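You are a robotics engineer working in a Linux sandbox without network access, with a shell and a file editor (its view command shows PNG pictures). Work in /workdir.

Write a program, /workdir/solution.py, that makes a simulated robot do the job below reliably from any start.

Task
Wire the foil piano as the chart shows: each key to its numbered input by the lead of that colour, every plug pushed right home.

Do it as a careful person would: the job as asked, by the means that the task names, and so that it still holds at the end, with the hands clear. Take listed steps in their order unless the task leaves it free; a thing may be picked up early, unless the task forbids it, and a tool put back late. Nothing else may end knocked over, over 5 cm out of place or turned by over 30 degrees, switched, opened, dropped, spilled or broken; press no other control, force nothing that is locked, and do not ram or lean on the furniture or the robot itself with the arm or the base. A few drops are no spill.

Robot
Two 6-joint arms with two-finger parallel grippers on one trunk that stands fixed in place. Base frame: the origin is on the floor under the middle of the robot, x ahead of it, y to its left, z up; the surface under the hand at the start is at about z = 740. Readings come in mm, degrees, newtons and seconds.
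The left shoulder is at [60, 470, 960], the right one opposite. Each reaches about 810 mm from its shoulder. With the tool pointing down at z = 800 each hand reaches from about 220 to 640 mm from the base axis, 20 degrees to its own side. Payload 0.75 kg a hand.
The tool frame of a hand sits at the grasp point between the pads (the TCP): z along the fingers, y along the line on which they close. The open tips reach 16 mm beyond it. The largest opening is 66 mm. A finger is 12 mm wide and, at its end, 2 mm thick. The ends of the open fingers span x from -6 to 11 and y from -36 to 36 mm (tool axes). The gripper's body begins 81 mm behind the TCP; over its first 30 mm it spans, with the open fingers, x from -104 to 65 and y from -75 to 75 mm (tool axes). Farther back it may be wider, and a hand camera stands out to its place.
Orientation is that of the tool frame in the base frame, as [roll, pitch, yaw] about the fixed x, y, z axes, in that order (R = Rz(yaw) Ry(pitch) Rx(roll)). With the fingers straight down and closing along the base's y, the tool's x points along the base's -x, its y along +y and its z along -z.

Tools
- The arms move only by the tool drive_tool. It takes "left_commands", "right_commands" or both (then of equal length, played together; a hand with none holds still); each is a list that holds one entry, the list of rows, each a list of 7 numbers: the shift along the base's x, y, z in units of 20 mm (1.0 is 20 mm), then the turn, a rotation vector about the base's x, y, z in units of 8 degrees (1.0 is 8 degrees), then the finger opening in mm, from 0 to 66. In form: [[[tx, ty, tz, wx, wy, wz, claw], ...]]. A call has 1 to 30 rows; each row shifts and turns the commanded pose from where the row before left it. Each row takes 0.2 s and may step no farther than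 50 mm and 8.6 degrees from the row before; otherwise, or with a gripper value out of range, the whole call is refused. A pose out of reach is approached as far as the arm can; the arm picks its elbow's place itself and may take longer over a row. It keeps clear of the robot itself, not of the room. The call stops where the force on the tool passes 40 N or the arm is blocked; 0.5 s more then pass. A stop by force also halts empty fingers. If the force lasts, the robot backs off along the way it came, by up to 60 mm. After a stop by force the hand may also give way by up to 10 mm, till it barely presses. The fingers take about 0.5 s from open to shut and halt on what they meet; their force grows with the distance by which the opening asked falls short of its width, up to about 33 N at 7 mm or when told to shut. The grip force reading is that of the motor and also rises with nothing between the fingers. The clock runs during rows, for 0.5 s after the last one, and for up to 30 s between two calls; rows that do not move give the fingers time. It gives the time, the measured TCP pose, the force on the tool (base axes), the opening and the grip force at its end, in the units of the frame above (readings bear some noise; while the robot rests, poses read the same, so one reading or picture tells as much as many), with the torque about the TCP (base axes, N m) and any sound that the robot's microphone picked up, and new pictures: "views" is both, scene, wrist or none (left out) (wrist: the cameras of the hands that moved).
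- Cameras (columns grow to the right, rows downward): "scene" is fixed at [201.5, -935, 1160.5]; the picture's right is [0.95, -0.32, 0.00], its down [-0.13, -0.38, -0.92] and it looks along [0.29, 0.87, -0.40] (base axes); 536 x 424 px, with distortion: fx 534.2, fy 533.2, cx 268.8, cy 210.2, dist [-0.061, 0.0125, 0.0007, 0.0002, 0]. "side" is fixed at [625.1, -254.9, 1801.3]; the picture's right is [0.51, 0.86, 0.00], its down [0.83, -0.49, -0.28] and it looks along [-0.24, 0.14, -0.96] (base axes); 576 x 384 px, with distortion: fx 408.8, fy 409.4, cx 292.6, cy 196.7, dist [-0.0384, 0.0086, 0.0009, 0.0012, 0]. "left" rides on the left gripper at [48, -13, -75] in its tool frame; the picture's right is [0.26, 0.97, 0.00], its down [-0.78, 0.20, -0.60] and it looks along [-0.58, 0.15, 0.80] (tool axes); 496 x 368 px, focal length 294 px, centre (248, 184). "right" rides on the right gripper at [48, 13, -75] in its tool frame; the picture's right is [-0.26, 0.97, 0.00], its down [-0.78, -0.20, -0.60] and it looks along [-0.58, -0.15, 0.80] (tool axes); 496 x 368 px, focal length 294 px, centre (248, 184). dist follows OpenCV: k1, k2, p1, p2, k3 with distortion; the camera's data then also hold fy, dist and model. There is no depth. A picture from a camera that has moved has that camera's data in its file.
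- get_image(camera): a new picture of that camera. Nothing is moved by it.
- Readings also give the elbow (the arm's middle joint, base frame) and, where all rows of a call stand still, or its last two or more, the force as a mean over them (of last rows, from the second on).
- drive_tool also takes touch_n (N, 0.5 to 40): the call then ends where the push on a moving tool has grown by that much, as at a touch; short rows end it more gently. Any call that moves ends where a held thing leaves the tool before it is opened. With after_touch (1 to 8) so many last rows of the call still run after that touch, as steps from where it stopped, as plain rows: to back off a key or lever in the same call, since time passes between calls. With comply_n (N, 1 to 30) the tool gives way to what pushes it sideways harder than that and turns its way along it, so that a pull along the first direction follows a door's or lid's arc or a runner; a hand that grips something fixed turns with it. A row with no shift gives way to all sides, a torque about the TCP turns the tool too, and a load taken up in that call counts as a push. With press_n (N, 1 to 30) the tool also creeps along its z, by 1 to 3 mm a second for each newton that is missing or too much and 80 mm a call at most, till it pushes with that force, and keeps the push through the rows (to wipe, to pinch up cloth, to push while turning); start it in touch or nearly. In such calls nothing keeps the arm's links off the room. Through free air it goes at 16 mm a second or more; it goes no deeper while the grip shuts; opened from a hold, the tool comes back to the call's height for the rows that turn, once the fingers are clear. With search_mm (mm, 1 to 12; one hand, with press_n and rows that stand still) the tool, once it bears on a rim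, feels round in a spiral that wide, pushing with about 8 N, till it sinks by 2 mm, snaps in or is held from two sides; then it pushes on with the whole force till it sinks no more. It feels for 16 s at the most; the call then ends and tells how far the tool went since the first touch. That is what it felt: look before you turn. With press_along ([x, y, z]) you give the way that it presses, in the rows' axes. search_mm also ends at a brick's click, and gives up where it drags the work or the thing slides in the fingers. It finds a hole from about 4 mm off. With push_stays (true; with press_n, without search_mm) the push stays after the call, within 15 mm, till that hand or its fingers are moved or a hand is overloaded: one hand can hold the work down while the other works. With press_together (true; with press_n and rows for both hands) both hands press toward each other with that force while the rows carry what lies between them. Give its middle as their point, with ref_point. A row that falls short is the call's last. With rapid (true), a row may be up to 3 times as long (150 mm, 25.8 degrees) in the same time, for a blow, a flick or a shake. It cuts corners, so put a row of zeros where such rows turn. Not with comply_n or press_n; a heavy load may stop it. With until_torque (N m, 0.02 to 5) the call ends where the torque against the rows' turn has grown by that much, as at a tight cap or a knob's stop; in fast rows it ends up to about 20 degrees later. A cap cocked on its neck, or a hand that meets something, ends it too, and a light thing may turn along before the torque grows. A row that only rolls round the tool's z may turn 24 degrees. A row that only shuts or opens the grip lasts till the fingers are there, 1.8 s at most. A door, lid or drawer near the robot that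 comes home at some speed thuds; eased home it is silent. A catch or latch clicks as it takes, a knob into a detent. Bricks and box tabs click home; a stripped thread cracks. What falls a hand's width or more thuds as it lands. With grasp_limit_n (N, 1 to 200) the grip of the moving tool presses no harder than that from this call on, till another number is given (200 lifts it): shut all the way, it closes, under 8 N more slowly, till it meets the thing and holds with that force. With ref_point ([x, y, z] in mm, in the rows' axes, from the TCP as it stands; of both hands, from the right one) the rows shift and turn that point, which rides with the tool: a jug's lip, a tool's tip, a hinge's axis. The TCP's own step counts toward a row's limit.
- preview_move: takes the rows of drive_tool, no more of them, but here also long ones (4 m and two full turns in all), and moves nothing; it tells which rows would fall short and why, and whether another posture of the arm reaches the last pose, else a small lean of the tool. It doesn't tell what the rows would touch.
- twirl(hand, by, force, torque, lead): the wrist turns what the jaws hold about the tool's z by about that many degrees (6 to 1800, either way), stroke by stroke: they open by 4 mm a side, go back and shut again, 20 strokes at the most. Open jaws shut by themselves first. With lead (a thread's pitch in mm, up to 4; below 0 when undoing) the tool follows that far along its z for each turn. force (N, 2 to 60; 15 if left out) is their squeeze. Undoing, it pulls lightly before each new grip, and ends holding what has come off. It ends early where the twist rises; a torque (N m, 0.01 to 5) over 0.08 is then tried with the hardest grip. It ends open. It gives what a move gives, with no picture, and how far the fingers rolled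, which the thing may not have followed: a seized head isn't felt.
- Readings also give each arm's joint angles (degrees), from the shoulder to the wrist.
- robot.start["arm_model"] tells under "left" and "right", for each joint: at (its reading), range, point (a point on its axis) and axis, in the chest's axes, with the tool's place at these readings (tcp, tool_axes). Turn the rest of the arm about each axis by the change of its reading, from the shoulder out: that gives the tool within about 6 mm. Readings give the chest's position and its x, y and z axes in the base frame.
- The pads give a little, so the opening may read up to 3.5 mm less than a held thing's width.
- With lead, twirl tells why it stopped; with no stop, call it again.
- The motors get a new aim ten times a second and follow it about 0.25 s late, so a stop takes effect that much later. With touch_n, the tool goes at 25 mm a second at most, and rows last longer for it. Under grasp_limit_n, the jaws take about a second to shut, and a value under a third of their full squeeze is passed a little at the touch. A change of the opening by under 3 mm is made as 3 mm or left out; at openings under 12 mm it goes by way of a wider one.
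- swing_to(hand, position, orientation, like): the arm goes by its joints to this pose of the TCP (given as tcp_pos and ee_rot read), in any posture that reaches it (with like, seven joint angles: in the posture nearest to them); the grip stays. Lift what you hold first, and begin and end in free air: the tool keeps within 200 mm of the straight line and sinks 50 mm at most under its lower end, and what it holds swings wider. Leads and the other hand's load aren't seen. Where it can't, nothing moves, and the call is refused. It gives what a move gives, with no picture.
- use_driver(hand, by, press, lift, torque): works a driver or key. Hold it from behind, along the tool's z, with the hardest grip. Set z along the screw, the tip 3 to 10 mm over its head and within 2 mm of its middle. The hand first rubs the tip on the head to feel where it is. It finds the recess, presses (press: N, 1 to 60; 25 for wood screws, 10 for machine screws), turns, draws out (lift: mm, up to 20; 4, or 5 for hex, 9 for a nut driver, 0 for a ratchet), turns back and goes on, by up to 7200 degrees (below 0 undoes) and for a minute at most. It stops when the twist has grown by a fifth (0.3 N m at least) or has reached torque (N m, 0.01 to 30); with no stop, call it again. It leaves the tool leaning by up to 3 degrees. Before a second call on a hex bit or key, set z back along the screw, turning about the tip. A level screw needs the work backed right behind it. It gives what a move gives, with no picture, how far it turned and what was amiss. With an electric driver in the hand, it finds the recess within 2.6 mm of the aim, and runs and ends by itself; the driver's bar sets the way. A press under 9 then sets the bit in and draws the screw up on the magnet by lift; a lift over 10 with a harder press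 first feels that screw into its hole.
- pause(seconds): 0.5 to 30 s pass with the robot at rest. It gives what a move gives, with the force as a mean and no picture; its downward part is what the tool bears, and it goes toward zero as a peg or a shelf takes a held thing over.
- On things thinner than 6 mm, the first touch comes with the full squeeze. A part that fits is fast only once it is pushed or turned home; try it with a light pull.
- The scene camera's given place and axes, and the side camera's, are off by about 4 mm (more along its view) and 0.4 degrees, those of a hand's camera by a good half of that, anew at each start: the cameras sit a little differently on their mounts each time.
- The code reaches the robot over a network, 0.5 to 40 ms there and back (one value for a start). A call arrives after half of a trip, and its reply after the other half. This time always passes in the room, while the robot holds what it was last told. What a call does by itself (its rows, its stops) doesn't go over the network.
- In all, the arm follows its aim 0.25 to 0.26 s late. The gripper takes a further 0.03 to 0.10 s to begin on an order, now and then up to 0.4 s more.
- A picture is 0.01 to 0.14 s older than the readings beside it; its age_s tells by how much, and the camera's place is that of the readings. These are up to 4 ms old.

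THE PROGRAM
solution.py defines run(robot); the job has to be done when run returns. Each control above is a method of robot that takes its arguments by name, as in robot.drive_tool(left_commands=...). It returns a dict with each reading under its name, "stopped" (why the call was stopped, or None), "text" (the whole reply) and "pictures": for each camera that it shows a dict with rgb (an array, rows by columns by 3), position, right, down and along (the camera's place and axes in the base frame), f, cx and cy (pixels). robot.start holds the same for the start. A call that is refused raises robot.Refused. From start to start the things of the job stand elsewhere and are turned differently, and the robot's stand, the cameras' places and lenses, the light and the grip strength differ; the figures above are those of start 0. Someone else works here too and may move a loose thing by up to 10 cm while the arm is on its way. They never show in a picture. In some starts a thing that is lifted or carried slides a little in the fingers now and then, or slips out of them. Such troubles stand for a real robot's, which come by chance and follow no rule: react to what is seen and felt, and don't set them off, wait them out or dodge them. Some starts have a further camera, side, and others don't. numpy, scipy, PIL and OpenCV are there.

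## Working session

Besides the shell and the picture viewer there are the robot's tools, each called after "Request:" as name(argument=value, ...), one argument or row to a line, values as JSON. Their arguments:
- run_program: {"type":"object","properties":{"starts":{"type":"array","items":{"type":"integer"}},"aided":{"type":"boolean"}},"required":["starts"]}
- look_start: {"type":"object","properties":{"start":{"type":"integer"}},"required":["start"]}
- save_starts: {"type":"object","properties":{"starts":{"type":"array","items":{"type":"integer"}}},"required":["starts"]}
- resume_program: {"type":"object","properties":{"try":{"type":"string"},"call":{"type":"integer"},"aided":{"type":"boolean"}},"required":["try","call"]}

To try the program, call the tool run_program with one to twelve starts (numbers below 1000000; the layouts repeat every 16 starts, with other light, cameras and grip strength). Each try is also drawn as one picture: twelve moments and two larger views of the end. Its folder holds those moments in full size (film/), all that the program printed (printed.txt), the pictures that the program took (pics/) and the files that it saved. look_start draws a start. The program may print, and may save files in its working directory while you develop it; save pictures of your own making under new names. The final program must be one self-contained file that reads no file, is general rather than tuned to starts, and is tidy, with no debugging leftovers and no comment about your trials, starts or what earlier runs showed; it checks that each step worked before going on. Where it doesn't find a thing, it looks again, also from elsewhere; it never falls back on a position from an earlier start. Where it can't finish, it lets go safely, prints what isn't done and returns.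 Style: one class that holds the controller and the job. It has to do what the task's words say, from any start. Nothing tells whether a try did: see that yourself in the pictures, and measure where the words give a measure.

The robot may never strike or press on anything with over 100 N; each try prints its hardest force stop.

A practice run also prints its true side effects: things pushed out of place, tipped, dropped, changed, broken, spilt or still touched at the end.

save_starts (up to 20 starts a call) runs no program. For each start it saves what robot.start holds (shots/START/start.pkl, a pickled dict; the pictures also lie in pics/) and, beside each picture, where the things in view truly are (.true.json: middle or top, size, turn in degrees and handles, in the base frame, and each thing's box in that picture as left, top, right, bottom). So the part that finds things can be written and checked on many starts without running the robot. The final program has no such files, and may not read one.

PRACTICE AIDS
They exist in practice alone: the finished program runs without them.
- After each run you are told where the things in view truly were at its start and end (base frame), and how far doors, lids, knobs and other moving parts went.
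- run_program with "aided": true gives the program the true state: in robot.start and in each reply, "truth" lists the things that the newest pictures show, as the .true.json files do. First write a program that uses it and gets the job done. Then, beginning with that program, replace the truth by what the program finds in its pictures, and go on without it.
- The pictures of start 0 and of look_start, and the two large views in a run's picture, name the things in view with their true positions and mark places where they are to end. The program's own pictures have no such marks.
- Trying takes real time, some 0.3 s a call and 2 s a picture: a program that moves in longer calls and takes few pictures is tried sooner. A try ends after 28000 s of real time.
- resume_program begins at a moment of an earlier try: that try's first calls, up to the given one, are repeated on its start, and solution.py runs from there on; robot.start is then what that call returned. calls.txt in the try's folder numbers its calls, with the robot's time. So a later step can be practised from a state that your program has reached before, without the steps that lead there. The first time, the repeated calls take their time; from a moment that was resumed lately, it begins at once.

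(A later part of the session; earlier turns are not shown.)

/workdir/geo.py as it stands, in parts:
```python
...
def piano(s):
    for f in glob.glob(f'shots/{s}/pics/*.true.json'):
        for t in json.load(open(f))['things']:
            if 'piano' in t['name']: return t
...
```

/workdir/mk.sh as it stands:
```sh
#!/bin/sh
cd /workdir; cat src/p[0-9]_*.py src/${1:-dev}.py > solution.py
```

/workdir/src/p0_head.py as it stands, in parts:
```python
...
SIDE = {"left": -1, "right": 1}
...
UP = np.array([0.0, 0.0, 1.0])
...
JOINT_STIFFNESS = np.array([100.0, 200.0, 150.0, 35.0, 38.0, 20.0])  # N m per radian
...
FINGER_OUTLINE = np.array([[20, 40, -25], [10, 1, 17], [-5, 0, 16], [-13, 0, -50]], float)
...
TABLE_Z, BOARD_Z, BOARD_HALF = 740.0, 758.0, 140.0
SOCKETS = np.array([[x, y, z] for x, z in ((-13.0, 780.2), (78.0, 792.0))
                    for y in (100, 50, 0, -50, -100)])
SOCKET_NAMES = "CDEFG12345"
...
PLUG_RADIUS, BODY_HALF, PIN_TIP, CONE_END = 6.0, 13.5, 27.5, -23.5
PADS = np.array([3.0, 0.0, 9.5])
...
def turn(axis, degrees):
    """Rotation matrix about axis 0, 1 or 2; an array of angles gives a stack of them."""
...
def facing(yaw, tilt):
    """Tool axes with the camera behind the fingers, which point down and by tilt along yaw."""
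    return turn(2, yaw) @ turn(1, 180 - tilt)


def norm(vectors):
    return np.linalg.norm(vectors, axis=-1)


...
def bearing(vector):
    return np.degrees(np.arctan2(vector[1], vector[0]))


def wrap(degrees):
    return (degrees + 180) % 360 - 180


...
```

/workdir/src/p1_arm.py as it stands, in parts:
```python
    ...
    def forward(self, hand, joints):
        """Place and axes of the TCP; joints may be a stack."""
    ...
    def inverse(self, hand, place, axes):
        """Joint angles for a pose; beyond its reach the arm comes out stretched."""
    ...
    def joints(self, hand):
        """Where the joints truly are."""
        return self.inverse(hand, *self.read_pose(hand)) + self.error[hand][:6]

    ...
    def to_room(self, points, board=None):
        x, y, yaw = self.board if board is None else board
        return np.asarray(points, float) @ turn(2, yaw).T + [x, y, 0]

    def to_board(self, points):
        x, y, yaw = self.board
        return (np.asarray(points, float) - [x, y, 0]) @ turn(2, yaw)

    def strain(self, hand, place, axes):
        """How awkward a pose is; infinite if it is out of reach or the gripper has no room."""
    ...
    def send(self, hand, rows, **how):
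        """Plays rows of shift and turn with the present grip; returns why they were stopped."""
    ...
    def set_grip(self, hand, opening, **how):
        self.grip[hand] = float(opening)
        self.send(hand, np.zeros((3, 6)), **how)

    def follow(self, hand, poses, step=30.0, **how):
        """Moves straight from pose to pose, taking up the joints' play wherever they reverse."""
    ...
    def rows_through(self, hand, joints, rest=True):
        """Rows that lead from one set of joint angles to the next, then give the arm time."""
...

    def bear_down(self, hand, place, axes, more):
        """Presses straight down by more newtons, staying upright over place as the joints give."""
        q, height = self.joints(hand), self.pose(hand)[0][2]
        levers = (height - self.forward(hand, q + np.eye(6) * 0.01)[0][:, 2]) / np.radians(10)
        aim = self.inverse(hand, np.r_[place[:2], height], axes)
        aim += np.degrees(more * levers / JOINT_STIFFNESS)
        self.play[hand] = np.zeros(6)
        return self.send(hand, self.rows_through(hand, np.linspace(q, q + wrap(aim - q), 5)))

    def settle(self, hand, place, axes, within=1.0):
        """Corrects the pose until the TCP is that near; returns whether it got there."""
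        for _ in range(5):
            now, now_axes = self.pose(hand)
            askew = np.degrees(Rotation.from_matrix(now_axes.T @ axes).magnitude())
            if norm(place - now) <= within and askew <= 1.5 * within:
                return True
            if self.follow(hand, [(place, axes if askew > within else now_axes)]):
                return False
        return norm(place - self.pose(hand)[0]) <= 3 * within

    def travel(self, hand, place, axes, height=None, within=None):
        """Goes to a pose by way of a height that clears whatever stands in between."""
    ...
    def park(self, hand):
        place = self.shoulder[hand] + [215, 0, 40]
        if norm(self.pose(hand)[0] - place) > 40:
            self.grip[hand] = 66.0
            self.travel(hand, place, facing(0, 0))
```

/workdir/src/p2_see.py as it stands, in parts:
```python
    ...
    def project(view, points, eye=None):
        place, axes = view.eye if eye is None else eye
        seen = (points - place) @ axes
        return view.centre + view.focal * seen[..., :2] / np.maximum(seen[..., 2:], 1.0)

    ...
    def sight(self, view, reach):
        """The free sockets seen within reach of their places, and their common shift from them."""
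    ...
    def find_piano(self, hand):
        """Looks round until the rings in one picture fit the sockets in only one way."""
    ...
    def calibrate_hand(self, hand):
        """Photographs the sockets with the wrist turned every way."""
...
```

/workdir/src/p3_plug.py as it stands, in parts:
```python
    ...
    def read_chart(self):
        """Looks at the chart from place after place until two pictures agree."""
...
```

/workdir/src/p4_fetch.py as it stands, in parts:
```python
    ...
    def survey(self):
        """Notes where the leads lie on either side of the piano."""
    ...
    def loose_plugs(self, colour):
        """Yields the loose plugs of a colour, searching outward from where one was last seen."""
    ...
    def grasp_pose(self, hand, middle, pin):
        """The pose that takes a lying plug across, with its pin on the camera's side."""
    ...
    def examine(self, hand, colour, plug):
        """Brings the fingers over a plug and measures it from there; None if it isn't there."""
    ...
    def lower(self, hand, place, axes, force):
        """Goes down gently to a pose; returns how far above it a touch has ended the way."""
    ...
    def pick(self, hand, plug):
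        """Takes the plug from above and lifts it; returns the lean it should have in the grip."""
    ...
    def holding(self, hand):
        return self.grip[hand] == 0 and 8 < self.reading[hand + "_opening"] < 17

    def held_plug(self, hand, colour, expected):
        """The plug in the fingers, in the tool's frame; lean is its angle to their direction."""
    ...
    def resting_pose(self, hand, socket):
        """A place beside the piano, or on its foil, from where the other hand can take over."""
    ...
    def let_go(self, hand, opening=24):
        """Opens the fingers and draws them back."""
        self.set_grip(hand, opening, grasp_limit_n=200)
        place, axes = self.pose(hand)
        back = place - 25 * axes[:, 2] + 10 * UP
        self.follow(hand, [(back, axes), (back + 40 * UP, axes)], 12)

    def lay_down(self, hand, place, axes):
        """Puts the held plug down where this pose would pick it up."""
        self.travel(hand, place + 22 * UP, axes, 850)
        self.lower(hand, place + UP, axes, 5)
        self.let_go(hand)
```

```bash
cd /workdir; grep -n "snap True" -B6 runs/013_start1/trace.txt | cut -c1-230; head -5 runs/013_start1/calls.txt | cut -c1-400; sed -n 108,114p runs/013_start1/calls.txt | cut -c1-300; ls *.py; cat runs/005_start0/printed.txt | tail -40 | cut -c1-250
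```

```text
78-515/103 t1126 swivelled l q 0.67 lean 20.9 mid [ 5.6 -0.8  8.3] op 11.0 | err [-5.5  3.6  1.6] tilt 9 true 9
79-519/104 t1136 hover [2] [-5.8 -1.8  0. ]
80-526/104 t1146 before l q 0.76 lean 26.9 mid [ 6.2 -0.9 12.1] op 11.0 tip-sock [ 1.3 -1.3  2.9]
81-527/104 t1146    drive stopped in row 10 (left hand): it sank and bears again, or is held from two sides; the commanded pose is now the measured one ['the left tool went since the first touch: [-9.0, -0.1, -11.6]']
82-528/105 t1162 pushed 16 snap False depth 8.7 l q 0.87 lean 26.8 mid [ 6.2 -1.2  6.9] op 11.0 tip-sock [-6.9 -2.1 -8.7] | err [-10.8  -1.4   1. ] tilt 4 true 3
83-529/105 t1162    drive stopped in row 10 (left hand): it sank and bears again, or is held from two sides; the commanded pose is now the measured one ['the left tool went since the first touch: [0.2, 1.0, -8.4]', 'heard: snap']
84:530/106 t1171 pushed 28 snap True depth 13.6 l q 0.89 lean 27.3 mid [ 4.8 -1.2  3.7] op 11.0 tip-sock [ -6.3  -2.8 -13.6] | err [-10.6  -2.9  -0. ] tilt 5 true 1
1 5.0 s drive_tool
2 7.5 s drive_tool
3 7.5 s get_image
4 10.2 s drive_tool
5 10.2 s get_image
108 209.0 s drive_tool
109 210.3 s drive_tool
110 220.3 s drive_tool
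111 220.3 s get_image
112 237.6 s drive_tool
113 237.6 s get_image
114 240.1 s drive_tool
cal1.py
cal2.py
cal3.py
cal4.py
geo.py
held.py
ld.py
mont.py
rings.py
sheet.py
solution.py
t1.py
t10.py
t11.py
t12.py
t13.py
t14.py
t15.py
t2.py
t3.py
t4.py
t5.py
t6.py
t7.py
t8.py
t9.py
to right [ 381. -383.  800.] err [-3.2 -1.3 -1.6] [-0.1  0.4  0.3] q [15.1, 16.3, 0.0, 124.6, 0.1, 39.5, 5.7] None
closed plug [375.0, -384.0, 747.0] tilt 90 in hand [5.2 0.1 9.2] tcp [ 380.2 -383.3  756.2] pitch -0.3 F [1.7, 0.8, 0.7] g 11.1 32.8
to right [ 385. -385.  830.] err [-6.5 -0.4 -5.9] [-0.2  1.6  0.2] q [14.8, 13.0, 0.0, 122.8, 0.3, 45.8, 5.3] None
to right [ 400. -350.  830.] err [ 8.5 -1.3  7.8] [-0.7 -1.5 -0.3] q [30.7, 9.2, 0.0, 133.5, -58.9, 26.4, 97.4] None
to right [ 420. -340.  800.] err [-1.7  0.4 -1.2] [-0.3  0.1  0.5] q [43.0, 30.6, 0.0, 139.3, -117.1, 57.0, 169.4] None
tilted plug [424.0, -336.0, 790.0] tilt 29 in hand [5.6 5.  8.2] tcp [ 418.3 -339.6  798.8] pitch 62.0 F [-0.3, -0.6, 0.3] g 11.1 32.9
touch plug [424.0, -336.0, 762.0] tilt 29 in hand [6.6 5.2 8.5] tcp [ 418.4 -339.9  771.8] pitch 62.1 F [-1.8, 0.1, 2.6] g 11.1 32.5
light plug [424.0, -336.0, 762.0] tilt 29 in hand [6.6 5.3 8.4] tcp [ 418.5 -340.   771.8] pitch 62.1 F [-1.1, 0.0, 1.6] g 11.8 5.9
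back plug [423.0, -336.0, 763.0] tilt 29 in hand [5.7 5.2 7.8] tcp [ 417.6 -339.9  771.7] pitch 62.1 F [0.6, 1.0, 0.6] g 11.8 5.7
back plug [419.0, -334.0, 763.0] tilt 29 in hand [5.9 5.2 7.4] tcp [ 414.  -338.   771.7] pitch 62.1 F [2.0, 0.7, 0.4] g 11.8 5.9
back plug [414.0, -333.0, 763.0] tilt 29 in hand [5.7 5.4 8.1] tcp [ 408.3 -337.   771.9] pitch 62.2 F [3.3, 0.4, 0.7] g 11.8 5.6
back plug [410.0, -332.0, 763.0] tilt 29 in hand [5.6 5.4 7.9] tcp [ 404.4 -336.   771.7] pitch 62.2 F [1.8, 0.2, 1.1] g 11.8 5.3
rot plug [403.0, -331.0, 760.0] tilt 40 in hand [5.8 5.1 8.5] tcp [ 398.9 -335.1  769.9] pitch 50.7 F [0.2, -0.7, -1.7] g 11.8 5.6
rot plug [399.0, -334.0, 757.0] tilt 51 in hand [6.  3.6 8.7] tcp [ 397.2 -337.1  767.6] pitch 39.6 F [-1.7, -0.2, -2.2] g 11.8 5.4
rot plug [398.0, -334.0, 757.0] tilt 62 in hand [5.7 3.1 8.9] tcp [ 398.  -337.   767.6] pitch 28.2 F [-1.2, 0.0, -1.9] g 11.8 5.3
lift plug [399.0, -333.0, 796.0] tilt 62 in hand [5.5 2.7 9. ] tcp [ 398.9 -335.6  806.6] pitch 28.2 F [0.3, 0.2, -1.5] g 11.1 33.3
```

```bash
cd /workdir; for r in 006 007; do echo == $r; tail -40 runs/${r}_start0/printed.txt | cut -c1-250; done
```

```text
== 006
light plug [424.0, -336.0, 762.0] tilt 29 in hand [6.5 5.3 8.1] tcp [ 418.7 -340.   771.6] pitch 62.1 F [-0.8, -0.6, 1.0] g 11.8 5.5
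back plug [421.0, -334.0, 763.0] tilt 29 in hand [5.8 5.4 8.2] tcp [ 415.2 -338.   772. ] pitch 62.1 F [0.8, 0.6, -0.7] g 11.8 5.6
back plug [416.0, -332.0, 763.0] tilt 29 in hand [6.  5.5 7.7] tcp [ 410.7 -336.3  771.9] pitch 62.2 F [1.8, 0.0, 0.3] g 11.8 5.9
back plug [413.0, -330.0, 763.0] tilt 28 in hand [6.1 5.9 7.8] tcp [ 407.5 -334.6  772. ] pitch 62.5 F [1.6, 0.1, 2.9] g 11.8 5.7
back plug [411.0, -330.0, 763.0] tilt 28 in hand [5.8 4.9 7.9] tcp [ 405.5 -333.6  771.8] pitch 62.8 F [3.0, -0.3, 4.6] g 11.8 6.3
back plug [411.0, -330.0, 763.0] tilt 28 in hand [5.5 5.2 8.3] tcp [ 404.9 -333.7  771.7] pitch 62.8 F [2.4, -0.9, 6.0] g 11.8 5.6
back plug [408.0, -328.0, 763.0] tilt 28 in hand [5.8 5.8 8. ] tcp [ 402.1 -332.4  771.8] pitch 62.8 F [3.4, -0.3, 5.6] g 11.8 5.8
back plug [404.0, -327.0, 762.0] tilt 28 in hand [5.8 5.6 8.1] tcp [ 398.1 -331.1  770.9] pitch 63.0 F [4.0, -1.3, 8.1] g 11.8 6.0
back plug [404.0, -327.0, 762.0] tilt 29 in hand [5.6 5.6 8.2] tcp [ 397.9 -331.   770.7] pitch 63.0 F [3.6, -1.6, 6.5] g 11.8 5.7
rot plug [399.0, -325.0, 757.0] tilt 50 in hand [3.  4.7 8.6] tcp [ 393.2 -328.1  764.8] pitch 51.0 F [2.3, 0.8, 2.7] g 11.8 6.1
rot plug [393.0, -328.0, 753.0] tilt 63 in hand [3.1 4.1 8.6] tcp [ 389.1 -330.9  761.7] pitch 39.3 F [-0.2, 0.6, -1.5] g 11.8 5.6
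rot plug [391.0, -330.0, 750.0] tilt 74 in hand [2.2 3.  8.9] tcp [ 388.2 -332.   759. ] pitch 27.9 F [-0.8, 0.4, -1.8] g 11.8 5.3
== 007
to right [ 360. -300.  830.] err [ 5.6 -4.4  5.2] [ 1.7  1.  -0.7] q [27.3, 13.4, 0.0, 119.3, 2.6, 47.6, -68.8] None
to right [ 349.4 -255.2  825.8] err [ 0.2  0.6 -0.1] [ 0.3  1.2 -0.6] q [28.3, 39.4, 0.0, 87.0, 15.2, 92.2, -162.0] None
over plug [347.0, -255.0, 814.0] tilt 50 in hand [ 5.7  0.2 10.5] tcp [ 349.6 -254.6  825.7] pitch 41.2 F [-2.8, -1.2, 0.5] g 11.1 33.2 [([509.0, -148.0, 767.0], -84.0)]
to right [ 349.4 -255.2  775.8] err [1.5 0.8 0.3] [ 0.1 -0.2  0.2] q [28.7, 44.9, 0.0, 87.2, 14.3, 85.6, -163.5] None
down plug [349.0, -255.0, 764.0] tilt 51 in hand [ 6.2  0.4 10.5] tcp [ 350.9 -254.4  776.1] pitch 39.8 F [-0.1, -0.7, 1.1] g 11.1 33.5 [([509.0, -148.0, 767.0], -84.0)]
light plug [347.0, -256.0, 762.0] tilt 51 in hand [ 6.2  0.9 10.6] tcp [ 348.9 -254.9  774.1] pitch 39.8 F [0.7, -0.1, 0.3] g 11.8 4.6 [([509.0, -148.0, 767.0], -84.0)]
psi50 plug [353.0, -254.0, 763.0] tilt 51 in hand [ 5.8  1.1 10.3] tcp [ 355.  -252.6  774.6] pitch 39.9 F [-2.2, -2.4, 1.1] g 11.8 4.5 [([509.0, -148.0, 767.0], -84.0)]
psi35 plug [358.0, -254.0, 760.0] tilt 53 in hand [ 6.5  0.6 10.4] tcp [ 359.3 -253.2  772.2] pitch 38.2 F [2.6, 0.8, -2.9] g 11.8 4.6 [([509.0, -148.0, 767.0], -84.0)]
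psi22 plug [363.0, -254.0, 764.0] tilt 38 in hand [ 5.8  0.9 10. ] tcp [ 363.7 -252.9  775.5] pitch 34.5 F [0.9, 1.3, -2.0] g 11.8 2.9 [([509.0, -148.0, 767.0], -84.0)]
psi10 plug [369.0, -253.0, 766.0] tilt 19 in hand [5.3 0.  8.9] tcp [ 369.1 -252.9  776.4] pitch 31.4 F [0.9, 0.4, -2.0] g 11.8 4.1 [([509.0, -148.0, 767.0], -84.0)]
psi0 plug [370.0, -253.0, 766.0] tilt 15 in hand [5.4 0.4 9.4] tcp [ 370.  -252.5  776.9] pitch 30.3 F [-0.8, -0.7, -0.8] g 11.8 3.8 [([509.0, -148.0, 767.0], -84.0)]
lift plug [369.0, -253.0, 827.0] tilt 16 in hand [5.3 0.3 9.4] tcp [ 368.8 -252.7  837.8] pitch 28.7 F [2.0, 1.3, -0.5] g 11.1 32.7 [([509.0, -148.0, 767.0], -84.0)]
to right [ 440. -250.  870.] err [-2.8  3.3 -1.4] [-2.1  1.   0.8] q [19.0, 25.3, 0.0, 96.5, 29.6, 64.0, -106.1] None
to right [ 505. -252.  830.] err [-2.1  3.1  0.1] [-0.  -0.   0.2] q [24.6, 24.8, 0.0, 107.3, 13.8, 21.0, -22.4] None
overG plug [502.0, -247.0, 820.0] tilt 16 in hand [4.4 2.1 9.1] tcp [ 502.9 -248.9  830.1] pitch 28.0 F [-2.1, -1.2, 0.3] g 11.1 33.0 [([509.0, -148.0, 767.0], -84.0)]
```

```bash
cd /workdir; python - <<'EOF'
import re
p='src/p1_arm.py'; s=open(p).read()
a=s.index('    def bear_down'); b=s.index('    def settle')
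s=s[:a]+'''    def bear_down(self, hand, tip, axes, more):
        """Presses a point of the tool straight down by more newtons and turns the tool to axes.

        The soft joints are each sent ahead by what the load will bend them; returns by how much.
        """
        q = self.joints(hand)
        places, turned = self.forward(hand, q + np.eye(7, 6, -1) * 0.01)
        tips = places + turned @ tip
        levers = (tips[0, 2] - tips[1:, 2]) / np.radians(10)
        ahead = wrap(self.inverse(hand, tips[0] - axes @ tip, axes) - q)
        ahead += np.degrees(more * levers / JOINT_STIFFNESS)
        self.shift_joints(hand, ahead)
        return ahead

    def shift_joints(self, hand, change):
        q = self.joints(hand)
        self.play[hand] = np.zeros(6)
        self.send(hand, self.rows_through(hand, np.linspace(q, q + change, 4)))

'''+s[b:]
open(p,'w').write(s)
EOF
cat > src/p5_insert.py <<'EOF'

    # ---------------------------------------------------------------- swivel

    def swivel_pose(self, spot, length, slant, tilt, gap=0.0):
        """The pose that has the pin's tip at the piano's front edge, slant off the vertical."""
        y, askew = spot
        yaw = self.board[2] + 180 + askew
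        pads = self.to_room([-BOARD_HALF - gap, y, TABLE_Z + 9]) + length * (
            turn(2, yaw) @ turn(1, slant) @ UP)
        axes = facing(yaw, tilt)
        return pads - axes @ PADS, axes

    def swivel_spot(self, hand, socket):
        """The handiest (place along the front edge, yaw against it), or None if there is none."""
        def cost(spot):
            return abs(spot[0] - SOCKETS[socket, 1]) / 100 + (spot[1] / 10) ** 2 + sum(
                self.strain(hand, *self.swivel_pose(spot, 29, slant, tilt))
                for slant, tilt in ((52, 38), (-8, 30)))
        spot = min(itertools.product(range(-120, 121, 20), (0, -10, 10, -20, 20)), key=cost)
        return spot if cost(spot) < np.inf else None

    def swivel(self, hand, colour, held, spot, lean):
        """Pushes the pin against the front edge in a light grip until the plug has that lean."""
        length = (held.tip - PADS) @ held.pin
        start, end = np.array([min(held.lean, 92) - 38, 38, 3]), np.array([lean - 30, 30, 1])
        place, axes = self.swivel_pose(spot, length, *start)
        away = turn(2, self.board[2]) @ [-1, 0, 0]
        if not self.travel(hand, place + 5 * away + 25 * UP, axes, 830):
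            return None
        self.settle(hand, place + 4 * away + 16 * UP, axes, 1.5)
        if self.lower(hand, place + 4 * away, axes, 5) < 4:
            self.set_grip(hand, 0, grasp_limit_n=3)
            self.follow(hand, [self.swivel_pose(spot, length, *stage)
                               for stage in np.linspace(start, end, 7)], 2.5)
            self.say('   swivel end', self.to_board(self.pose(hand)[0]) - self.to_board(self.swivel_pose(spot, length, *end)[0]))
            self.set_grip(hand, 0, grasp_limit_n=200)
        place, axes = self.pose(hand)
        self.follow(hand, [(place + 6 * away + 4 * UP, axes), (place + 8 * away + 50 * UP, axes)])
        return self.held_plug(hand, colour, lean)

    # ---------------------------------------------------------------- pushing home

    def plug_pose(self, socket, tip, pin, yaw, above=0.0):
        """The pose that holds a plug upright with its tip that far above a socket."""
        lean, skew = bearing(pin[[2, 0]]), np.degrees(np.arcsin(pin[1]))
        axes = turn(2, yaw) @ turn(1, 180) @ turn(0, skew) @ turn(1, -lean)
        return self.to_room(SOCKETS[socket]) + above * UP - axes @ tip, axes

    def plug_yaw(self, hand, socket, tip, pin):
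        """The handiest yaw for pushing the plug in, or None if the hand doesn't reach."""
        def cost(yaw):
            return (wrap(yaw - self.board[2]) / 60) ** 2 + sum(
                self.strain(hand, *self.plug_pose(socket, tip, pin, yaw, above))
                for above in (-14, 45))
        yaw = min(range(-180, 180, 10), key=cost)
        return yaw if cost(yaw) < np.inf else None

    def lean_for(self, hand, socket):
        """A lean of the plug with which this hand can serve a socket, or None."""
        if self.swivel_spot(hand, socket) is None:
            return None
        for lean in (30, 34, 26):
            pins = turn(1, lean + np.array([-4, 4])) @ UP
            if all(self.plug_yaw(hand, socket, PADS + 29 * pin, pin) is not None for pin in pins):
                return lean
        return None

    def fit_to_push(self, hand, held, socket):
        """Whether the plug sits in the fingers so that they can push it right home."""
        room = BODY_HALF - max((FINGER_OUTLINE[1:3] - held.middle) @ held.pin)
        return (15 < held.lean < 46 and 0.5 < room < 13
                and self.plug_yaw(hand, socket, held.tip, held.pin) is not None)

    def track(self, view, reach):
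        """Fits the piano's pose to the rings in a picture; returns whether it shows any."""
        found = self.sight(view, reach)[0]
        if not found:
            return False
        sockets, pixels, before = SOCKETS[list(found)], np.array(list(found.values())), self.board

        def misfit(x):
            moved = SimpleNamespace(**{**vars(view), "eye": (view.eye[0] + x[3] * UP, view.eye[1])})
            off = self.project(moved, self.to_room(sockets, before + x[:3])) - pixels
            return np.r_[off.ravel() / 0.7, x / [4, 4, 1, 0.8]]

        x = least_squares(misfit, np.zeros(4)).x
        self.say('   track', sorted(found), x, 'res', abs(misfit(x)[:-4]).max())
        self.board = before + x[:3]
        return True

    def depth(self, hand, held, socket):
        """How far the pin's tip is below the top of a socket."""
        place, axes = self.pose(hand)
        return SOCKETS[socket, 2] - (place + axes @ held.tip)[2]

    def enter(self, hand, colour, held, socket, yaw):
        """Lowers the pin into the socket as far as it goes freely; returns whether it is in."""
        place, axes = self.plug_pose(socket, held.tip, held.pin, yaw)
        self.follow(hand, [(place + 10 * UP, axes)])
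        self.settle(hand, place + 5 * UP, axes, 0.7)
        self.lower(hand, place - 12 * UP, axes, 4)
        self.state('lowered', hand, held, socket, axes)
        self.snap(hand)
        self.probe('at', hand, colour, held, socket)
        if self.depth(hand, held, socket) < 5:
            self.send(hand, np.zeros((10, 6)), press_n=8, search_mm=5, press_along=[0, 0, -1])
            self.play[hand] = np.zeros(6)
            self.state('searched', hand, held, socket, axes)
            self.snap(hand)
            self.probe('at', hand, colour, held, socket)
        return self.depth(hand, held, socket) > 5

    def push(self, hand, held, socket, axes):
        """Presses ever harder until the plug snaps home, then eases off; returns whether it did."""
        start, sent = self.joints(hand), np.zeros(6)
        for more in (9, 7, 6, 5, 5, 5):
            sent += self.bear_down(hand, held.tip, axes, more)
            self.state('pushed', hand, held, socket, axes)
            snapped = "snap" in self.reading["text"]
            if snapped or self.reading[hand + "_wrist_force"][2] > 33:
                break
        self.shift_joints(hand, wrap(self.joints(hand) - start) - sent)
        self.state('eased', hand, held, socket, axes)
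        return snapped

    def insert(self, hand, colour, held, socket):
        """Carries the plug over a socket and pushes it home; returns whether it went in."""
        for _ in range(3):
            if held is None or not self.fit_to_push(hand, held, socket):
                return False
            yaw = self.plug_yaw(hand, socket, held.tip, held.pin)
            place, axes = self.plug_pose(socket, held.tip, held.pin, yaw, 18)
            if not self.travel(hand, place, axes, 875 if norm(place - self.pose(hand)[0]) > 40 else 0):
                return False
            held = self.held_plug(hand, colour, held.lean)
            self.probe('hover', hand, colour, held, socket)
            if held is None or not self.fit_to_push(hand, held, socket):
                return False
            self.track(held.view, 8)
            axes = self.plug_pose(socket, held.tip, held.pin, yaw)[1]
            if self.enter(hand, colour, held, socket, yaw) and self.push(hand, held, socket, axes):
                self.let_go(hand)
                self.filled[socket] = colour
                self.track(self.snap(hand), 8)
                self.seated(colour, socket)
                return True
            self.snap(hand)
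            self.probe('stuck', hand, colour, held, socket)
            place, axes = self.pose(hand)
            self.follow(hand, [(place + (20 + self.depth(hand, held, socket)) * UP, axes)], 6)
        return False

    # ---------------------------------------------------------------- the job

    def fetch(self, colour, socket):
        """Picks up a plug of a colour, if possible with a hand that can serve the socket."""
        unable = {hand: self.lean_for(hand, socket) is None for hand in SIDE}
        for plug in self.loose_plugs(colour):
            for hand in sorted(SIDE, key=lambda hand: (
                    unable[hand], norm(plug.middle - self.shoulder[hand]))):
                if plug and self.grasp_pose(hand, plug.middle, plug.pin):
                    plug = self.examine(hand, colour, plug)
                    if plug and self.grasp_pose(hand, plug.middle, plug.pin):
                        self.probe('examined', hand, colour, plug, None)
                        return hand, self.held_plug(hand, colour, self.pick(hand, plug))
        return None, None

    def connect(self, colour, socket):
        """Gets a plug of a colour into a socket; returns whether that worked."""
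        for _ in range(4):
            hand, held = self.fetch(colour, socket)
            if hand is None:
                return False
            lean = self.lean_for(hand, socket)
            self.probe('picked', hand, colour, held, socket)
            for _ in range(2):
                if held and lean and held.lean > 40:
                    held = self.swivel(hand, colour, held, self.swivel_spot(hand, socket), lean)
                    self.probe('swivelled', hand, colour, held, socket)
            if held and lean and self.insert(hand, colour, held, socket):
                return True
            if self.holding(hand):
                pose = self.resting_pose(hand, socket)
                self.say('lay down', hand, self.to_board(pose[0]))
                self.lay_down(hand, *pose)
                self.lying[colour].middle = pose[0]
        return False

    def work(self):
        if not (self.find_piano("right") or self.find_piano("left")):
            print("Not done: the piano wasn't found.")
            return
        for hand in ("right", "left"):
            self.calibrate_hand(hand)
        wiring = self.read_chart()
        self.say('chart', wiring)
        self.survey()
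        order = sorted(wiring, key=lambda colour: abs(self.to_board(self.lying[colour].middle)[1])
                       if colour in self.lying else np.inf)
        self.mark()
        for colour in order:
            for socket in wiring[colour]:
                self.say('---', colour, SOCKET_NAMES[socket])
                if not self.connect(colour, socket):
                    self.say('FAILED')
                    break
        for hand in SIDE:
            self.park(hand)
EOF
cat > src/dev.py <<'EOF'


import pickle, time, traceback
np.set_printoptions(precision=1, suppress=True, linewidth=200)
CAP=430
class Stop(Exception): pass
class Dev(PianoWirer):
    def __init__(s, robot):
        super().__init__(robot); s.log=[]; s.truth=robot.start.get('truth'); s.calls=0; s.lines=[]; s.piano=None
        class W:
            Refused=robot.Refused
            def __getattr__(w,k): return getattr(robot,k)
            def get_image(w,**kw):
                r=robot.get_image(**kw); s.calls+=1; s.truth=r.get('truth')
                for t in s.truth or []:
                    if 'piano' in t['name']: s.piano=t
                return r
            def drive_tool(w,**kw):
                if s.reading['clock']>CAP: raise Stop()
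                r=robot.drive_tool(**kw); s.calls+=1
                h=[l for l in r['text'].split('\n') if 'heard' in l or 'went since' in l]
                if (r['stopped'] and 'touch_n' not in kw) or h: s.say('   drive',str(r['stopped'])[:110],h)
                return r
        s.robot=W()
    def say(s,*a):
        s.lines.append('%d/%d t%d '%(s.calls,len(s.log)-1,s.reading['clock'])+' '.join('%.1f'%x if isinstance(x,float) else str(x) for x in a))
    def snap(s,hand):
        v=super().snap(hand); v.truth=s.truth; v.n=len(s.log); v.call=s.calls; v.filled=dict(s.filled); v.grip=s.grip[hand]; v.board=None if s.board is None else np.array(s.board); s.log.append(v); return v
    def mark(s): s.say('mark', s.board, s.error)
    def true_plug(s,colour,near):
        if not (s.truth and s.piano): return None
        c=np.r_[s.piano['centre'][:2],0]; B=turn(2,s.piano['yaw']+90)
        T=[((np.array(t['centre'])-c)@B,t) for t in s.truth if t['name']==colour+' plug']
        return min(T,key=lambda a:norm(a[0]-near)) if T else None
    def seated(s,colour,socket):
        t=s.true_plug(colour,SOCKETS[socket])
        s.say('SEATED',colour,SOCKET_NAMES[socket],*((t[0]-SOCKETS[socket],'tilt',t[1]['tilt'],'piano',s.piano['centre'][:2],s.piano['yaw']+90,'mine',s.board) if t else ()))
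    def state(s,tag,hand,held,socket,want):
        place,axes=s.pose(hand); Y=turn(2,bearing(-want[:,0]))
        s.say('     ',tag,'tip',(place+axes@held.tip-s.to_room(SOCKETS[socket]))@Y,'rot',Rotation.from_matrix(axes@want.T).as_rotvec(True)@Y,'F',np.array(s.reading[hand+'_wrist_force'])@Y,'op',s.reading[hand+'_opening'])
    def probe(s,tag,hand,colour,plug,socket):
        if plug is None: return s.say(tag,hand,'NONE',s.reading[hand+'_opening'])
        place,axes=s.pose(hand)
        if hasattr(plug,'lean'):
            m,p=place+axes@plug.middle,axes@plug.pin; txt='lean %.1f mid %s op %.1f'%(plug.lean,plug.middle,s.reading[hand+'_opening'])
            if tag=='hover': txt+=' yaw %.0f'%wrap(bearing(-axes[:,0])-s.board[2])
        else: m,p=plug.middle,plug.pin; txt='at %s yaw %.0f slope %.0f'%(s.to_board(m),wrap(bearing(p)-s.board[2]),np.degrees(np.arcsin(p[2])))
        me=s.to_board(m+2*p); t=s.true_plug(colour,me)
        if t:
            txt+=' | err %s tilt %.0f true %s'%(me-t[0],np.degrees(np.arccos(-p[2])),t[1]['tilt'])
            if tag in('at','stuck'): txt='true-sock %s'%(t[0]-SOCKETS[socket])+txt[txt.index(' |'):]
        s.say(tag,hand[0],'q %.2f'%plug.quality,txt)
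    def save(s):
        st={k:getattr(s,k) for k in ('error','board','mount','shoulder','filled','white','former_boards')}
        L=[dict(vars(v)) for v in s.log]
        for v in L: v['rgb']=None
        pickle.dump((st,L),open('log.pkl','wb')); open('trace.txt','w').write('\n'.join(s.lines)+'\n')
def run(robot):
    s=Dev(robot); t0=time.process_time()
    try: s.work()
    except Stop: pass
    except Exception: s.say(traceback.format_exc()); print('EXC')
    finally:
        print('filled',len(s.filled),'calls',s.calls,'pics',len(s.log),'cpu %.0f'%(time.process_time()-t0),'clock',s.reading['clock']); s.save()
EOF
./mk.sh; python -c "import solution"
```

```text
(no output)
```

Request:
run_program(
  starts=[1,3,5,6,7,9,11,14],
  aided=true,
)

```text
start 1: the program ran to its end; ended at 432 s after 224 calls; force stops 0; side effects: none; picture: runs/015_start1/film.png
truly, at the start (base frame, mm): red patch lead middle [569.0, 294.0, 744.0]; red plug middle [462.0, 306.0, 749.0], turned 95.0 degrees; red plug middle [461.0, 263.0, 746.0], turned 100.0 degrees; yellow patch lead middle [407.0, 287.0, 743.0]; yellow plug middle [301.0, 256.0, 746.0], turned 117.0 degrees; yellow plug middle [319.0, 220.0, 746.0], turned 117.0 degrees; green patch lead middle [555.0, 400.0, 743.0]; green plug middle [454.0, 415.0, 746.0], turned 89.0 degrees; green plug middle [440.0, 379.0, 746.0], turned 98.0 degrees; blue patch lead middle [555.0, -300.0, 743.0]; blue plug middle [450.0, -270.0, 746.0], turned 84.0 degrees; blue plug middle [446.0, -309.0, 746.0], turned 84.0 degrees; purple patch lead middle [527.0, -228.0, 743.0]; purple plug middle [426.0, -185.0, 746.0], turned 77.0 degrees; purple plug middle [417.0, -224.0, 746.0], turned 77.0 degrees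; foil piano middle [403.0, -1.0, 766.0], turned -94.0 degrees
truly, at the end (base frame, mm): red patch lead middle [546.0, 295.0, 743.0]; red plug middle [433.0, 280.0, 746.0], turned 108.0 degrees; red plug middle [456.0, 233.0, 746.0], turned 114.0 degrees; yellow patch lead middle [437.0, 61.0, 805.0]; yellow plug middle [394.0, 47.0, 792.0], turned 70.0 degrees; yellow plug middle [489.0, 89.0, 804.0], turned 139.0 degrees; green patch lead middle [555.0, 400.0, 743.0]; green plug middle [454.0, 415.0, 746.0], turned 89.0 degrees; green plug middle [440.0, 379.0, 746.0], turned 98.0 degrees; blue patch lead middle [555.0, -300.0, 743.0]; blue plug middle [450.0, -270.0, 746.0], turned 84.0 degrees; blue plug middle [446.0, -309.0, 746.0], turned 84.0 degrees; purple patch lead middle [377.0, -71.0, 770.0]; purple plug middle [316.0, -54.0, 769.0], turned -137.0 degrees; purple plug middle [378.0, -228.0, 748.0], turned 179.0 degrees; foil piano middle [400.0, -4.0, 766.0], turned -95.0 degrees
filled 2 calls 224 pics 58 cpu 24 clock 432.4

start 3: the program ran to its end; ended at 432 s after 232 calls; force stops 1, the hardest at 40 N; side effects: none; picture: runs/015_start3/film.png
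truly, at the start (base frame, mm): red patch lead middle [434.0, 255.0, 743.0]; red plug middle [326.0, 276.0, 746.0], turned 89.0 degrees; red plug middle [325.0, 236.0, 746.0], turned 89.0 degrees; yellow patch lead middle [431.0, 129.0, 743.0]; yellow plug middle [341.0, 192.0, 746.0], turned 65.0 degrees; yellow plug middle [324.0, 156.0, 746.0], turned 65.0 degrees; green patch lead middle [524.0, 373.0, 743.0]; green plug middle [415.0, 360.0, 746.0], turned 107.0 degrees; green plug middle [427.0, 322.0, 746.0], turned 107.0 degrees; blue patch lead middle [430.0, -310.0, 743.0]; blue plug middle [323.0, -332.0, 746.0], turned 115.0 degrees; blue plug middle [336.0, -370.0, 746.0], turned 111.0 degrees; purple patch lead middle [450.0, -233.0, 743.0]; purple plug middle [331.0, -242.0, 746.0], turned 104.0 degrees; purple plug middle [360.0, -272.0, 746.0], turned 99.0 degrees; foil piano middle [423.0, -64.0, 767.0], turned -85.0 degrees
truly, at the end (base frame, mm): red patch lead middle [434.0, 255.0, 743.0]; red plug middle [326.0, 276.0, 746.0], turned 89.0 degrees; red plug middle [325.0, 236.0, 746.0], turned 89.0 degrees; yellow patch lead middle [431.0, 129.0, 743.0]; yellow plug middle [341.0, 192.0, 746.0], turned 65.0 degrees; yellow plug middle [324.0, 156.0, 746.0], turned 65.0 degrees; green patch lead middle [524.0, 373.0, 743.0]; green plug middle [415.0, 360.0, 746.0], turned 107.0 degrees; green plug middle [427.0, 322.0, 746.0], turned 107.0 degrees; blue patch lead middle [430.0, -310.0, 743.0]; blue plug middle [323.0, -332.0, 746.0], turned 115.0 degrees; blue plug middle [336.0, -370.0, 746.0], turned 111.0 degrees; purple patch lead middle [371.0, -160.0, 782.0]; purple plug middle [417.0, -166.0, 792.0], turned -169.0 degrees; purple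 plug middle [307.0, -298.0, 746.0], turned -33.0 degrees; foil piano middle [421.0, -65.0, 766.0], turned -86.0 degrees
filled 1 calls 232 pics 61 cpu 27 clock 431.6

start 5: the program ran to its end; ended at 432 s after 223 calls; force stops 0; side effects: pn purple lead b is still touched; picture: runs/015_start5/film.png
truly, at the start (base frame, mm): red patch lead middle [521.0, 269.0, 743.0]; red plug middle [432.0, 334.0, 746.0], turned 65.0 degrees; red plug middle [415.0, 298.0, 746.0], turned 65.0 degrees; yellow patch lead middle [386.0, 169.0, 743.0]; yellow plug middle [294.0, 230.0, 746.0], turned 67.0 degrees; yellow plug middle [279.0, 193.0, 746.0], turned 66.0 degrees; green patch lead middle [428.0, 412.0, 743.0]; green plug middle [322.0, 385.0, 746.0], turned 115.0 degrees; green plug middle [338.0, 349.0, 746.0], turned 115.0 degrees; blue patch lead middle [522.0, -383.0, 743.0]; blue plug middle [443.0, -306.0, 746.0], turned 56.0 degrees; blue plug middle [421.0, -339.0, 746.0], turned 56.0 degrees; purple patch lead middle [430.0, -267.0, 743.0]; purple plug middle [323.0, -245.0, 746.0], turned 85.0 degrees; purple plug middle [320.0, -284.0, 746.0], turned 85.0 degrees; foil piano middle [436.0, 10.0, 767.0], turned -86.0 degrees
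truly, at the end (base frame, mm): red patch lead middle [521.0, 269.0, 743.0]; red plug middle [432.0, 334.0, 746.0], turned 65.0 degrees; red plug middle [415.0, 298.0, 746.0], turned 65.0 degrees; yellow patch lead middle [261.0, 90.0, 749.0]; yellow plug middle [266.0, 235.0, 746.0], turned -34.0 degrees; yellow plug middle [345.0, 12.0, 770.0], turned 101.0 degrees; green patch lead middle [428.0, 412.0, 743.0]; green plug middle [322.0, 385.0, 746.0], turned 115.0 degrees; green plug middle [338.0, 349.0, 746.0], turned 115.0 degrees; blue patch lead middle [522.0, -383.0, 743.0]; blue plug middle [443.0, -306.0, 746.0], turned 56.0 degrees; blue plug middle [421.0, -339.0, 746.0], turned 56.0 degrees; purple patch lead middle [373.0, -110.0, 799.0]; purple plug middle [316.0, -235.0, 747.0], turned 162.0 degrees; purple plug middle [383.0, -99.0, 863.0], turned 139.0 degrees; foil piano middle [422.0, -8.0, 766.0], turned -79.0 degrees
filled 0 calls 223 pics 55 cpu 26 clock 431.8

start 6: the program ran to its end; ended at 431 s after 213 calls; force stops 0; side effects: pn yellow lead a is still touched; pn yellow lead is still touched; pn yellow lead a does not stay where it was left; picture: runs/015_start6/film.png
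truly, at the start (base frame, mm): red patch lead middle [555.0, 400.0, 743.0]; red plug middle [450.0, 366.0, 746.0], turned 118.0 degrees; red plug middle [469.0, 331.0, 746.0], turned 118.0 degrees; yellow patch lead middle [398.0, 278.0, 743.0]; yellow plug middle [290.0, 260.0, 746.0], turned 110.0 degrees; yellow plug middle [303.0, 222.0, 746.0], turned 110.0 degrees; green patch lead middle [417.0, 393.0, 743.0]; green plug middle [322.0, 448.0, 746.0], turned 70.0 degrees; green plug middle [308.0, 411.0, 746.0], turned 70.0 degrees; blue patch lead middle [531.0, -312.0, 743.0]; blue plug middle [427.0, -274.0, 746.0], turned 80.0 degrees; blue plug middle [421.0, -313.0, 746.0], turned 80.0 degrees; purple patch lead middle [487.0, -194.0, 743.0]; purple plug middle [378.0, -179.0, 746.0], turned 93.0 degrees; purple plug middle [380.0, -219.0, 746.0], turned 93.0 degrees; foil piano middle [405.0, 43.0, 766.0], turned -92.0 degrees
truly, at the end (base frame, mm): red patch lead middle [555.0, 400.0, 743.0]; red plug middle [450.0, 366.0, 746.0], turned 118.0 degrees; red plug middle [469.0, 331.0, 746.0], turned 118.0 degrees; yellow patch lead middle [438.0, 112.0, 816.0]; yellow plug middle [483.0, 144.0, 836.0], turned -82.0 degrees; yellow plug middle [391.0, 97.0, 792.0], turned 78.0 degrees; green patch lead middle [417.0, 393.0, 743.0]; green plug middle [322.0, 448.0, 746.0], turned 70.0 degrees; green plug middle [308.0, 411.0, 746.0], turned 70.0 degrees; blue patch lead middle [531.0, -312.0, 743.0]; blue plug middle [427.0, -274.0, 746.0], turned 80.0 degrees; blue plug middle [421.0, -313.0, 746.0], turned 80.0 degrees; purple patch lead middle [487.0, -194.0, 743.0]; purple plug middle [378.0, -179.0, 746.0], turned 93.0 degrees; purple plug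 middle [380.0, -219.0, 746.0], turned 93.0 degrees; foil piano middle [401.0, 46.0, 766.0], turned -91.0 degrees
filled 1 calls 213 pics 61 cpu 26 clock 430.8

start 7: the program ran to its end; ended at 432 s after 224 calls; force stops 3, the hardest at 45 N; side effects: none; picture: runs/015_start7/film.png
truly, at the start (base frame, mm): red patch lead middle [520.0, 241.0, 743.0]; red plug middle [412.0, 266.0, 746.0], turned 88.0 degrees; red plug middle [411.0, 226.0, 746.0], turned 88.0 degrees; yellow patch lead middle [441.0, 161.0, 743.0]; yellow plug middle [331.0, 162.0, 746.0], turned 100.0 degrees; yellow plug middle [338.0, 123.0, 746.0], turned 100.0 degrees; green patch lead middle [467.0, 396.0, 743.0]; green plug middle [359.0, 381.0, 746.0], turned 108.0 degrees; green plug middle [371.0, 343.0, 746.0], turned 108.0 degrees; blue patch lead middle [515.0, -485.0, 743.0]; blue plug middle [440.0, -405.0, 746.0], turned 54.0 degrees; blue plug middle [416.0, -437.0, 746.0], turned 54.0 degrees; purple patch lead middle [449.0, -281.0, 743.0]; purple plug middle [339.0, -278.0, 746.0], turned 99.0 degrees; purple plug middle [346.0, -318.0, 746.0], turned 99.0 degrees; foil piano middle [421.0, -53.0, 766.0], turned -86.0 degrees
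truly, at the end (base frame, mm): red patch lead middle [520.0, 241.0, 743.0]; red plug middle [412.0, 266.0, 746.0], turned 88.0 degrees; red plug middle [411.0, 226.0, 746.0], turned 88.0 degrees; yellow patch lead middle [405.0, 55.0, 791.0]; yellow plug middle [404.0, 16.0, 792.0], turned 92.0 degrees; yellow plug middle [358.0, 49.0, 769.0], turned -170.0 degrees; green patch lead middle [467.0, 396.0, 743.0]; green plug middle [359.0, 381.0, 746.0], turned 108.0 degrees; green plug middle [371.0, 343.0, 746.0], turned 108.0 degrees; blue patch lead middle [515.0, -485.0, 743.0]; blue plug middle [440.0, -405.0, 746.0], turned 54.0 degrees; blue plug middle [416.0, -437.0, 746.0], turned 54.0 degrees; purple patch lead middle [449.0, -281.0, 743.0]; purple plug middle [339.0, -278.0, 746.0], turned 99.0 degrees; purple plug middle [346.0, -318.0, 746.0], turned 99.0 degrees; foil piano middle [420.0, -33.0, 766.0], turned -83.0 degrees
filled 1 calls 224 pics 57 cpu 26 clock 431.7

start 9: the program ran to its end; ended at 433 s after 220 calls; force stops 0; side effects: pn yellow lead b is still touched; picture: runs/015_start9/film.png
truly, at the start (base frame, mm): red patch lead middle [594.0, 245.0, 743.0]; red plug middle [512.0, 318.0, 746.0], turned 59.0 degrees; red plug middle [491.0, 284.0, 746.0], turned 59.0 degrees; yellow patch lead middle [484.0, 228.0, 743.0]; yellow plug middle [373.0, 245.0, 746.0], turned 101.0 degrees; yellow plug middle [381.0, 206.0, 746.0], turned 101.0 degrees; green patch lead middle [518.0, 440.0, 743.0]; green plug middle [412.0, 411.0, 746.0], turned 116.0 degrees; green plug middle [429.0, 375.0, 746.0], turned 116.0 degrees; blue patch lead middle [525.0, -240.0, 743.0]; blue plug middle [424.0, -283.0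, 746.0], turned 123.0 degrees; blue plug middle [445.0, -316.0, 746.0], turned 123.0 degrees; purple patch lead middle [436.0, -237.0, 743.0]; purple plug middle [330.0, -207.0, 746.0], turned 84.0 degrees; purple plug middle [326.0, -247.0, 746.0], turned 84.0 degrees; foil piano middle [452.0, 4.0, 766.0], turned -85.0 degrees
truly, at the end (base frame, mm): red patch lead middle [594.0, 245.0, 743.0]; red plug middle [512.0, 318.0, 746.0], turned 59.0 degrees; red plug middle [491.0, 284.0, 746.0], turned 59.0 degrees; yellow patch lead middle [334.0, 67.0, 803.0]; yellow plug middle [437.0, 53.0, 792.0], turned 82.0 degrees; yellow plug middle [279.0, 90.0, 819.0], turned -70.0 degrees; green patch lead middle [518.0, 440.0, 743.0]; green plug middle [412.0, 411.0, 746.0], turned 116.0 degrees; green plug middle [429.0, 375.0, 746.0], turned 116.0 degrees; blue patch lead middle [431.0, -136.0, 775.0]; blue plug middle [385.0, -22.0, 773.0], turned 19.0 degrees; blue plug middle [441.0, -315.0, 746.0], turned 2.0 degrees; purple patch lead middle [482.0, -55.0, 804.0]; purple plug middle [535.0, -39.0, 804.0], turned 97.0 degrees; purple plug middle [449.0, -96.0, 792.0], turned 110.0 degrees; foil piano middle [452.0, 4.0, 766.0], turned -85.0 degrees
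filled 3 calls 220 pics 60 cpu 27 clock 432.6

start 11: the program ran to its end; ended at 431 s after 227 calls; force stops 1, the hardest at 43 N; side effects: pn yellow lead a is still touched; pn yellow lead is still touched; picture: runs/015_start11/film.png
truly, at the start (base frame, mm): red patch lead middle [497.0, 197.0, 743.0]; red plug middle [413.0, 267.0, 746.0], turned 61.0 degrees; red plug middle [393.0, 232.0, 746.0], turned 60.0 degrees; yellow patch lead middle [446.0, 124.0, 743.0]; yellow plug middle [343.0, 163.0, 746.0], turned 79.0 degrees; yellow plug middle [336.0, 124.0, 746.0], turned 79.0 degrees; green patch lead middle [392.0, 259.0, 743.0]; green plug middle [313.0, 335.0, 746.0], turned 57.0 degrees; green plug middle [291.0, 301.0, 746.0], turned 57.0 degrees; blue patch lead middle [385.0, -415.0, 743.0]; blue plug middle [277.0, -392.0, 746.0], turned 88.0 degrees; blue plug middle [276.0, -432.0, 746.0], turned 88.0 degrees; purple patch lead middle [397.0, -231.0, 743.0]; purple plug middle [292.0, -262.0, 746.0], turned 117.0 degrees; purple plug middle [310.0, -297.0, 746.0], turned 117.0 degrees; foil piano middle [396.0, -80.0, 767.0], turned -93.0 degrees
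truly, at the end (base frame, mm): red patch lead middle [497.0, 197.0, 743.0]; red plug middle [413.0, 267.0, 746.0], turned 61.0 degrees; red plug middle [393.0, 232.0, 746.0], turned 60.0 degrees; yellow patch lead middle [299.0, 5.0, 788.0]; yellow plug middle [379.0, -32.0, 798.0], turned 135.0 degrees; yellow plug middle [271.0, 126.0, 746.0], turned -21.0 degrees; green patch lead middle [392.0, 259.0, 743.0]; green plug middle [313.0, 335.0, 746.0], turned 57.0 degrees; green plug middle [291.0, 301.0, 746.0], turned 57.0 degrees; blue patch lead middle [385.0, -415.0, 743.0]; blue plug middle [277.0, -392.0, 746.0], turned 88.0 degrees; blue plug middle [276.0, -432.0, 746.0], turned 88.0 degrees; purple patch lead middle [396.0, -231.0, 743.0]; purple plug middle [290.0, -263.0, 746.0], turned 117.0 degrees; purple plug middle [310.0, -297.0, 746.0], turned 117.0 degrees; foil piano middle [391.0, -81.0, 767.0], turned -92.0 degrees
filled 0 calls 227 pics 56 cpu 25 clock 431.2

start 14: the program ran to its end; ended at 431 s after 228 calls; force stops 0; side effects: none; picture: runs/015_start14/film.png
truly, at the start (base frame, mm): red patch lead middle [532.0, 252.0, 743.0]; red plug middle [427.0, 284.0, 746.0], turned 83.0 degrees; red plug middle [422.0, 244.0, 746.0], turned 83.0 degrees; yellow patch lead middle [399.0, 209.0, 743.0]; yellow plug middle [294.0, 244.0, 746.0], turned 85.0 degrees; yellow plug middle [290.0, 204.0, 746.0], turned 85.0 degrees; green patch lead middle [399.0, 335.0, 743.0]; green plug middle [313.0, 401.0, 746.0], turned 60.0 degrees; green plug middle [293.0, 366.0, 746.0], turned 60.0 degrees; blue patch lead middle [574.0, -352.0, 743.0]; blue plug middle [469.0, -319.0, 746.0], turned 83.0 degrees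; blue plug middle [464.0, -359.0, 746.0], turned 83.0 degrees; purple patch lead middle [410.0, -199.0, 743.0]; purple plug middle [301.0, -184.0, 746.0], turned 93.0 degrees; purple plug middle [303.0, -224.0, 746.0], turned 93.0 degrees; foil piano middle [408.0, -18.0, 766.0], turned -89.0 degrees
truly, at the end (base frame, mm): red patch lead middle [532.0, 252.0, 743.0]; red plug middle [427.0, 284.0, 746.0], turned 83.0 degrees; red plug middle [422.0, 244.0, 746.0], turned 83.0 degrees; yellow patch lead middle [399.0, 209.0, 743.0]; yellow plug middle [294.0, 244.0, 746.0], turned 85.0 degrees; yellow plug middle [290.0, 204.0, 746.0], turned 85.0 degrees; green patch lead middle [399.0, 335.0, 743.0]; green plug middle [313.0, 401.0, 746.0], turned 60.0 degrees; green plug middle [293.0, 366.0, 746.0], turned 60.0 degrees; blue patch lead middle [574.0, -352.0, 743.0]; blue plug middle [469.0, -319.0, 746.0], turned 83.0 degrees; blue plug middle [464.0, -359.0, 746.0], turned 83.0 degrees; purple patch lead middle [341.0, -59.0, 771.0]; purple plug middle [311.0, -24.0, 769.0], turned 131.0 degrees; purple plug middle [333.0, -41.0, 778.0], turned -52.0 degrees; foil piano middle [406.0, -20.0, 766.0], turned -90.0 degrees
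filled 0 calls 228 pics 67 cpu 25 clock 431.1
```

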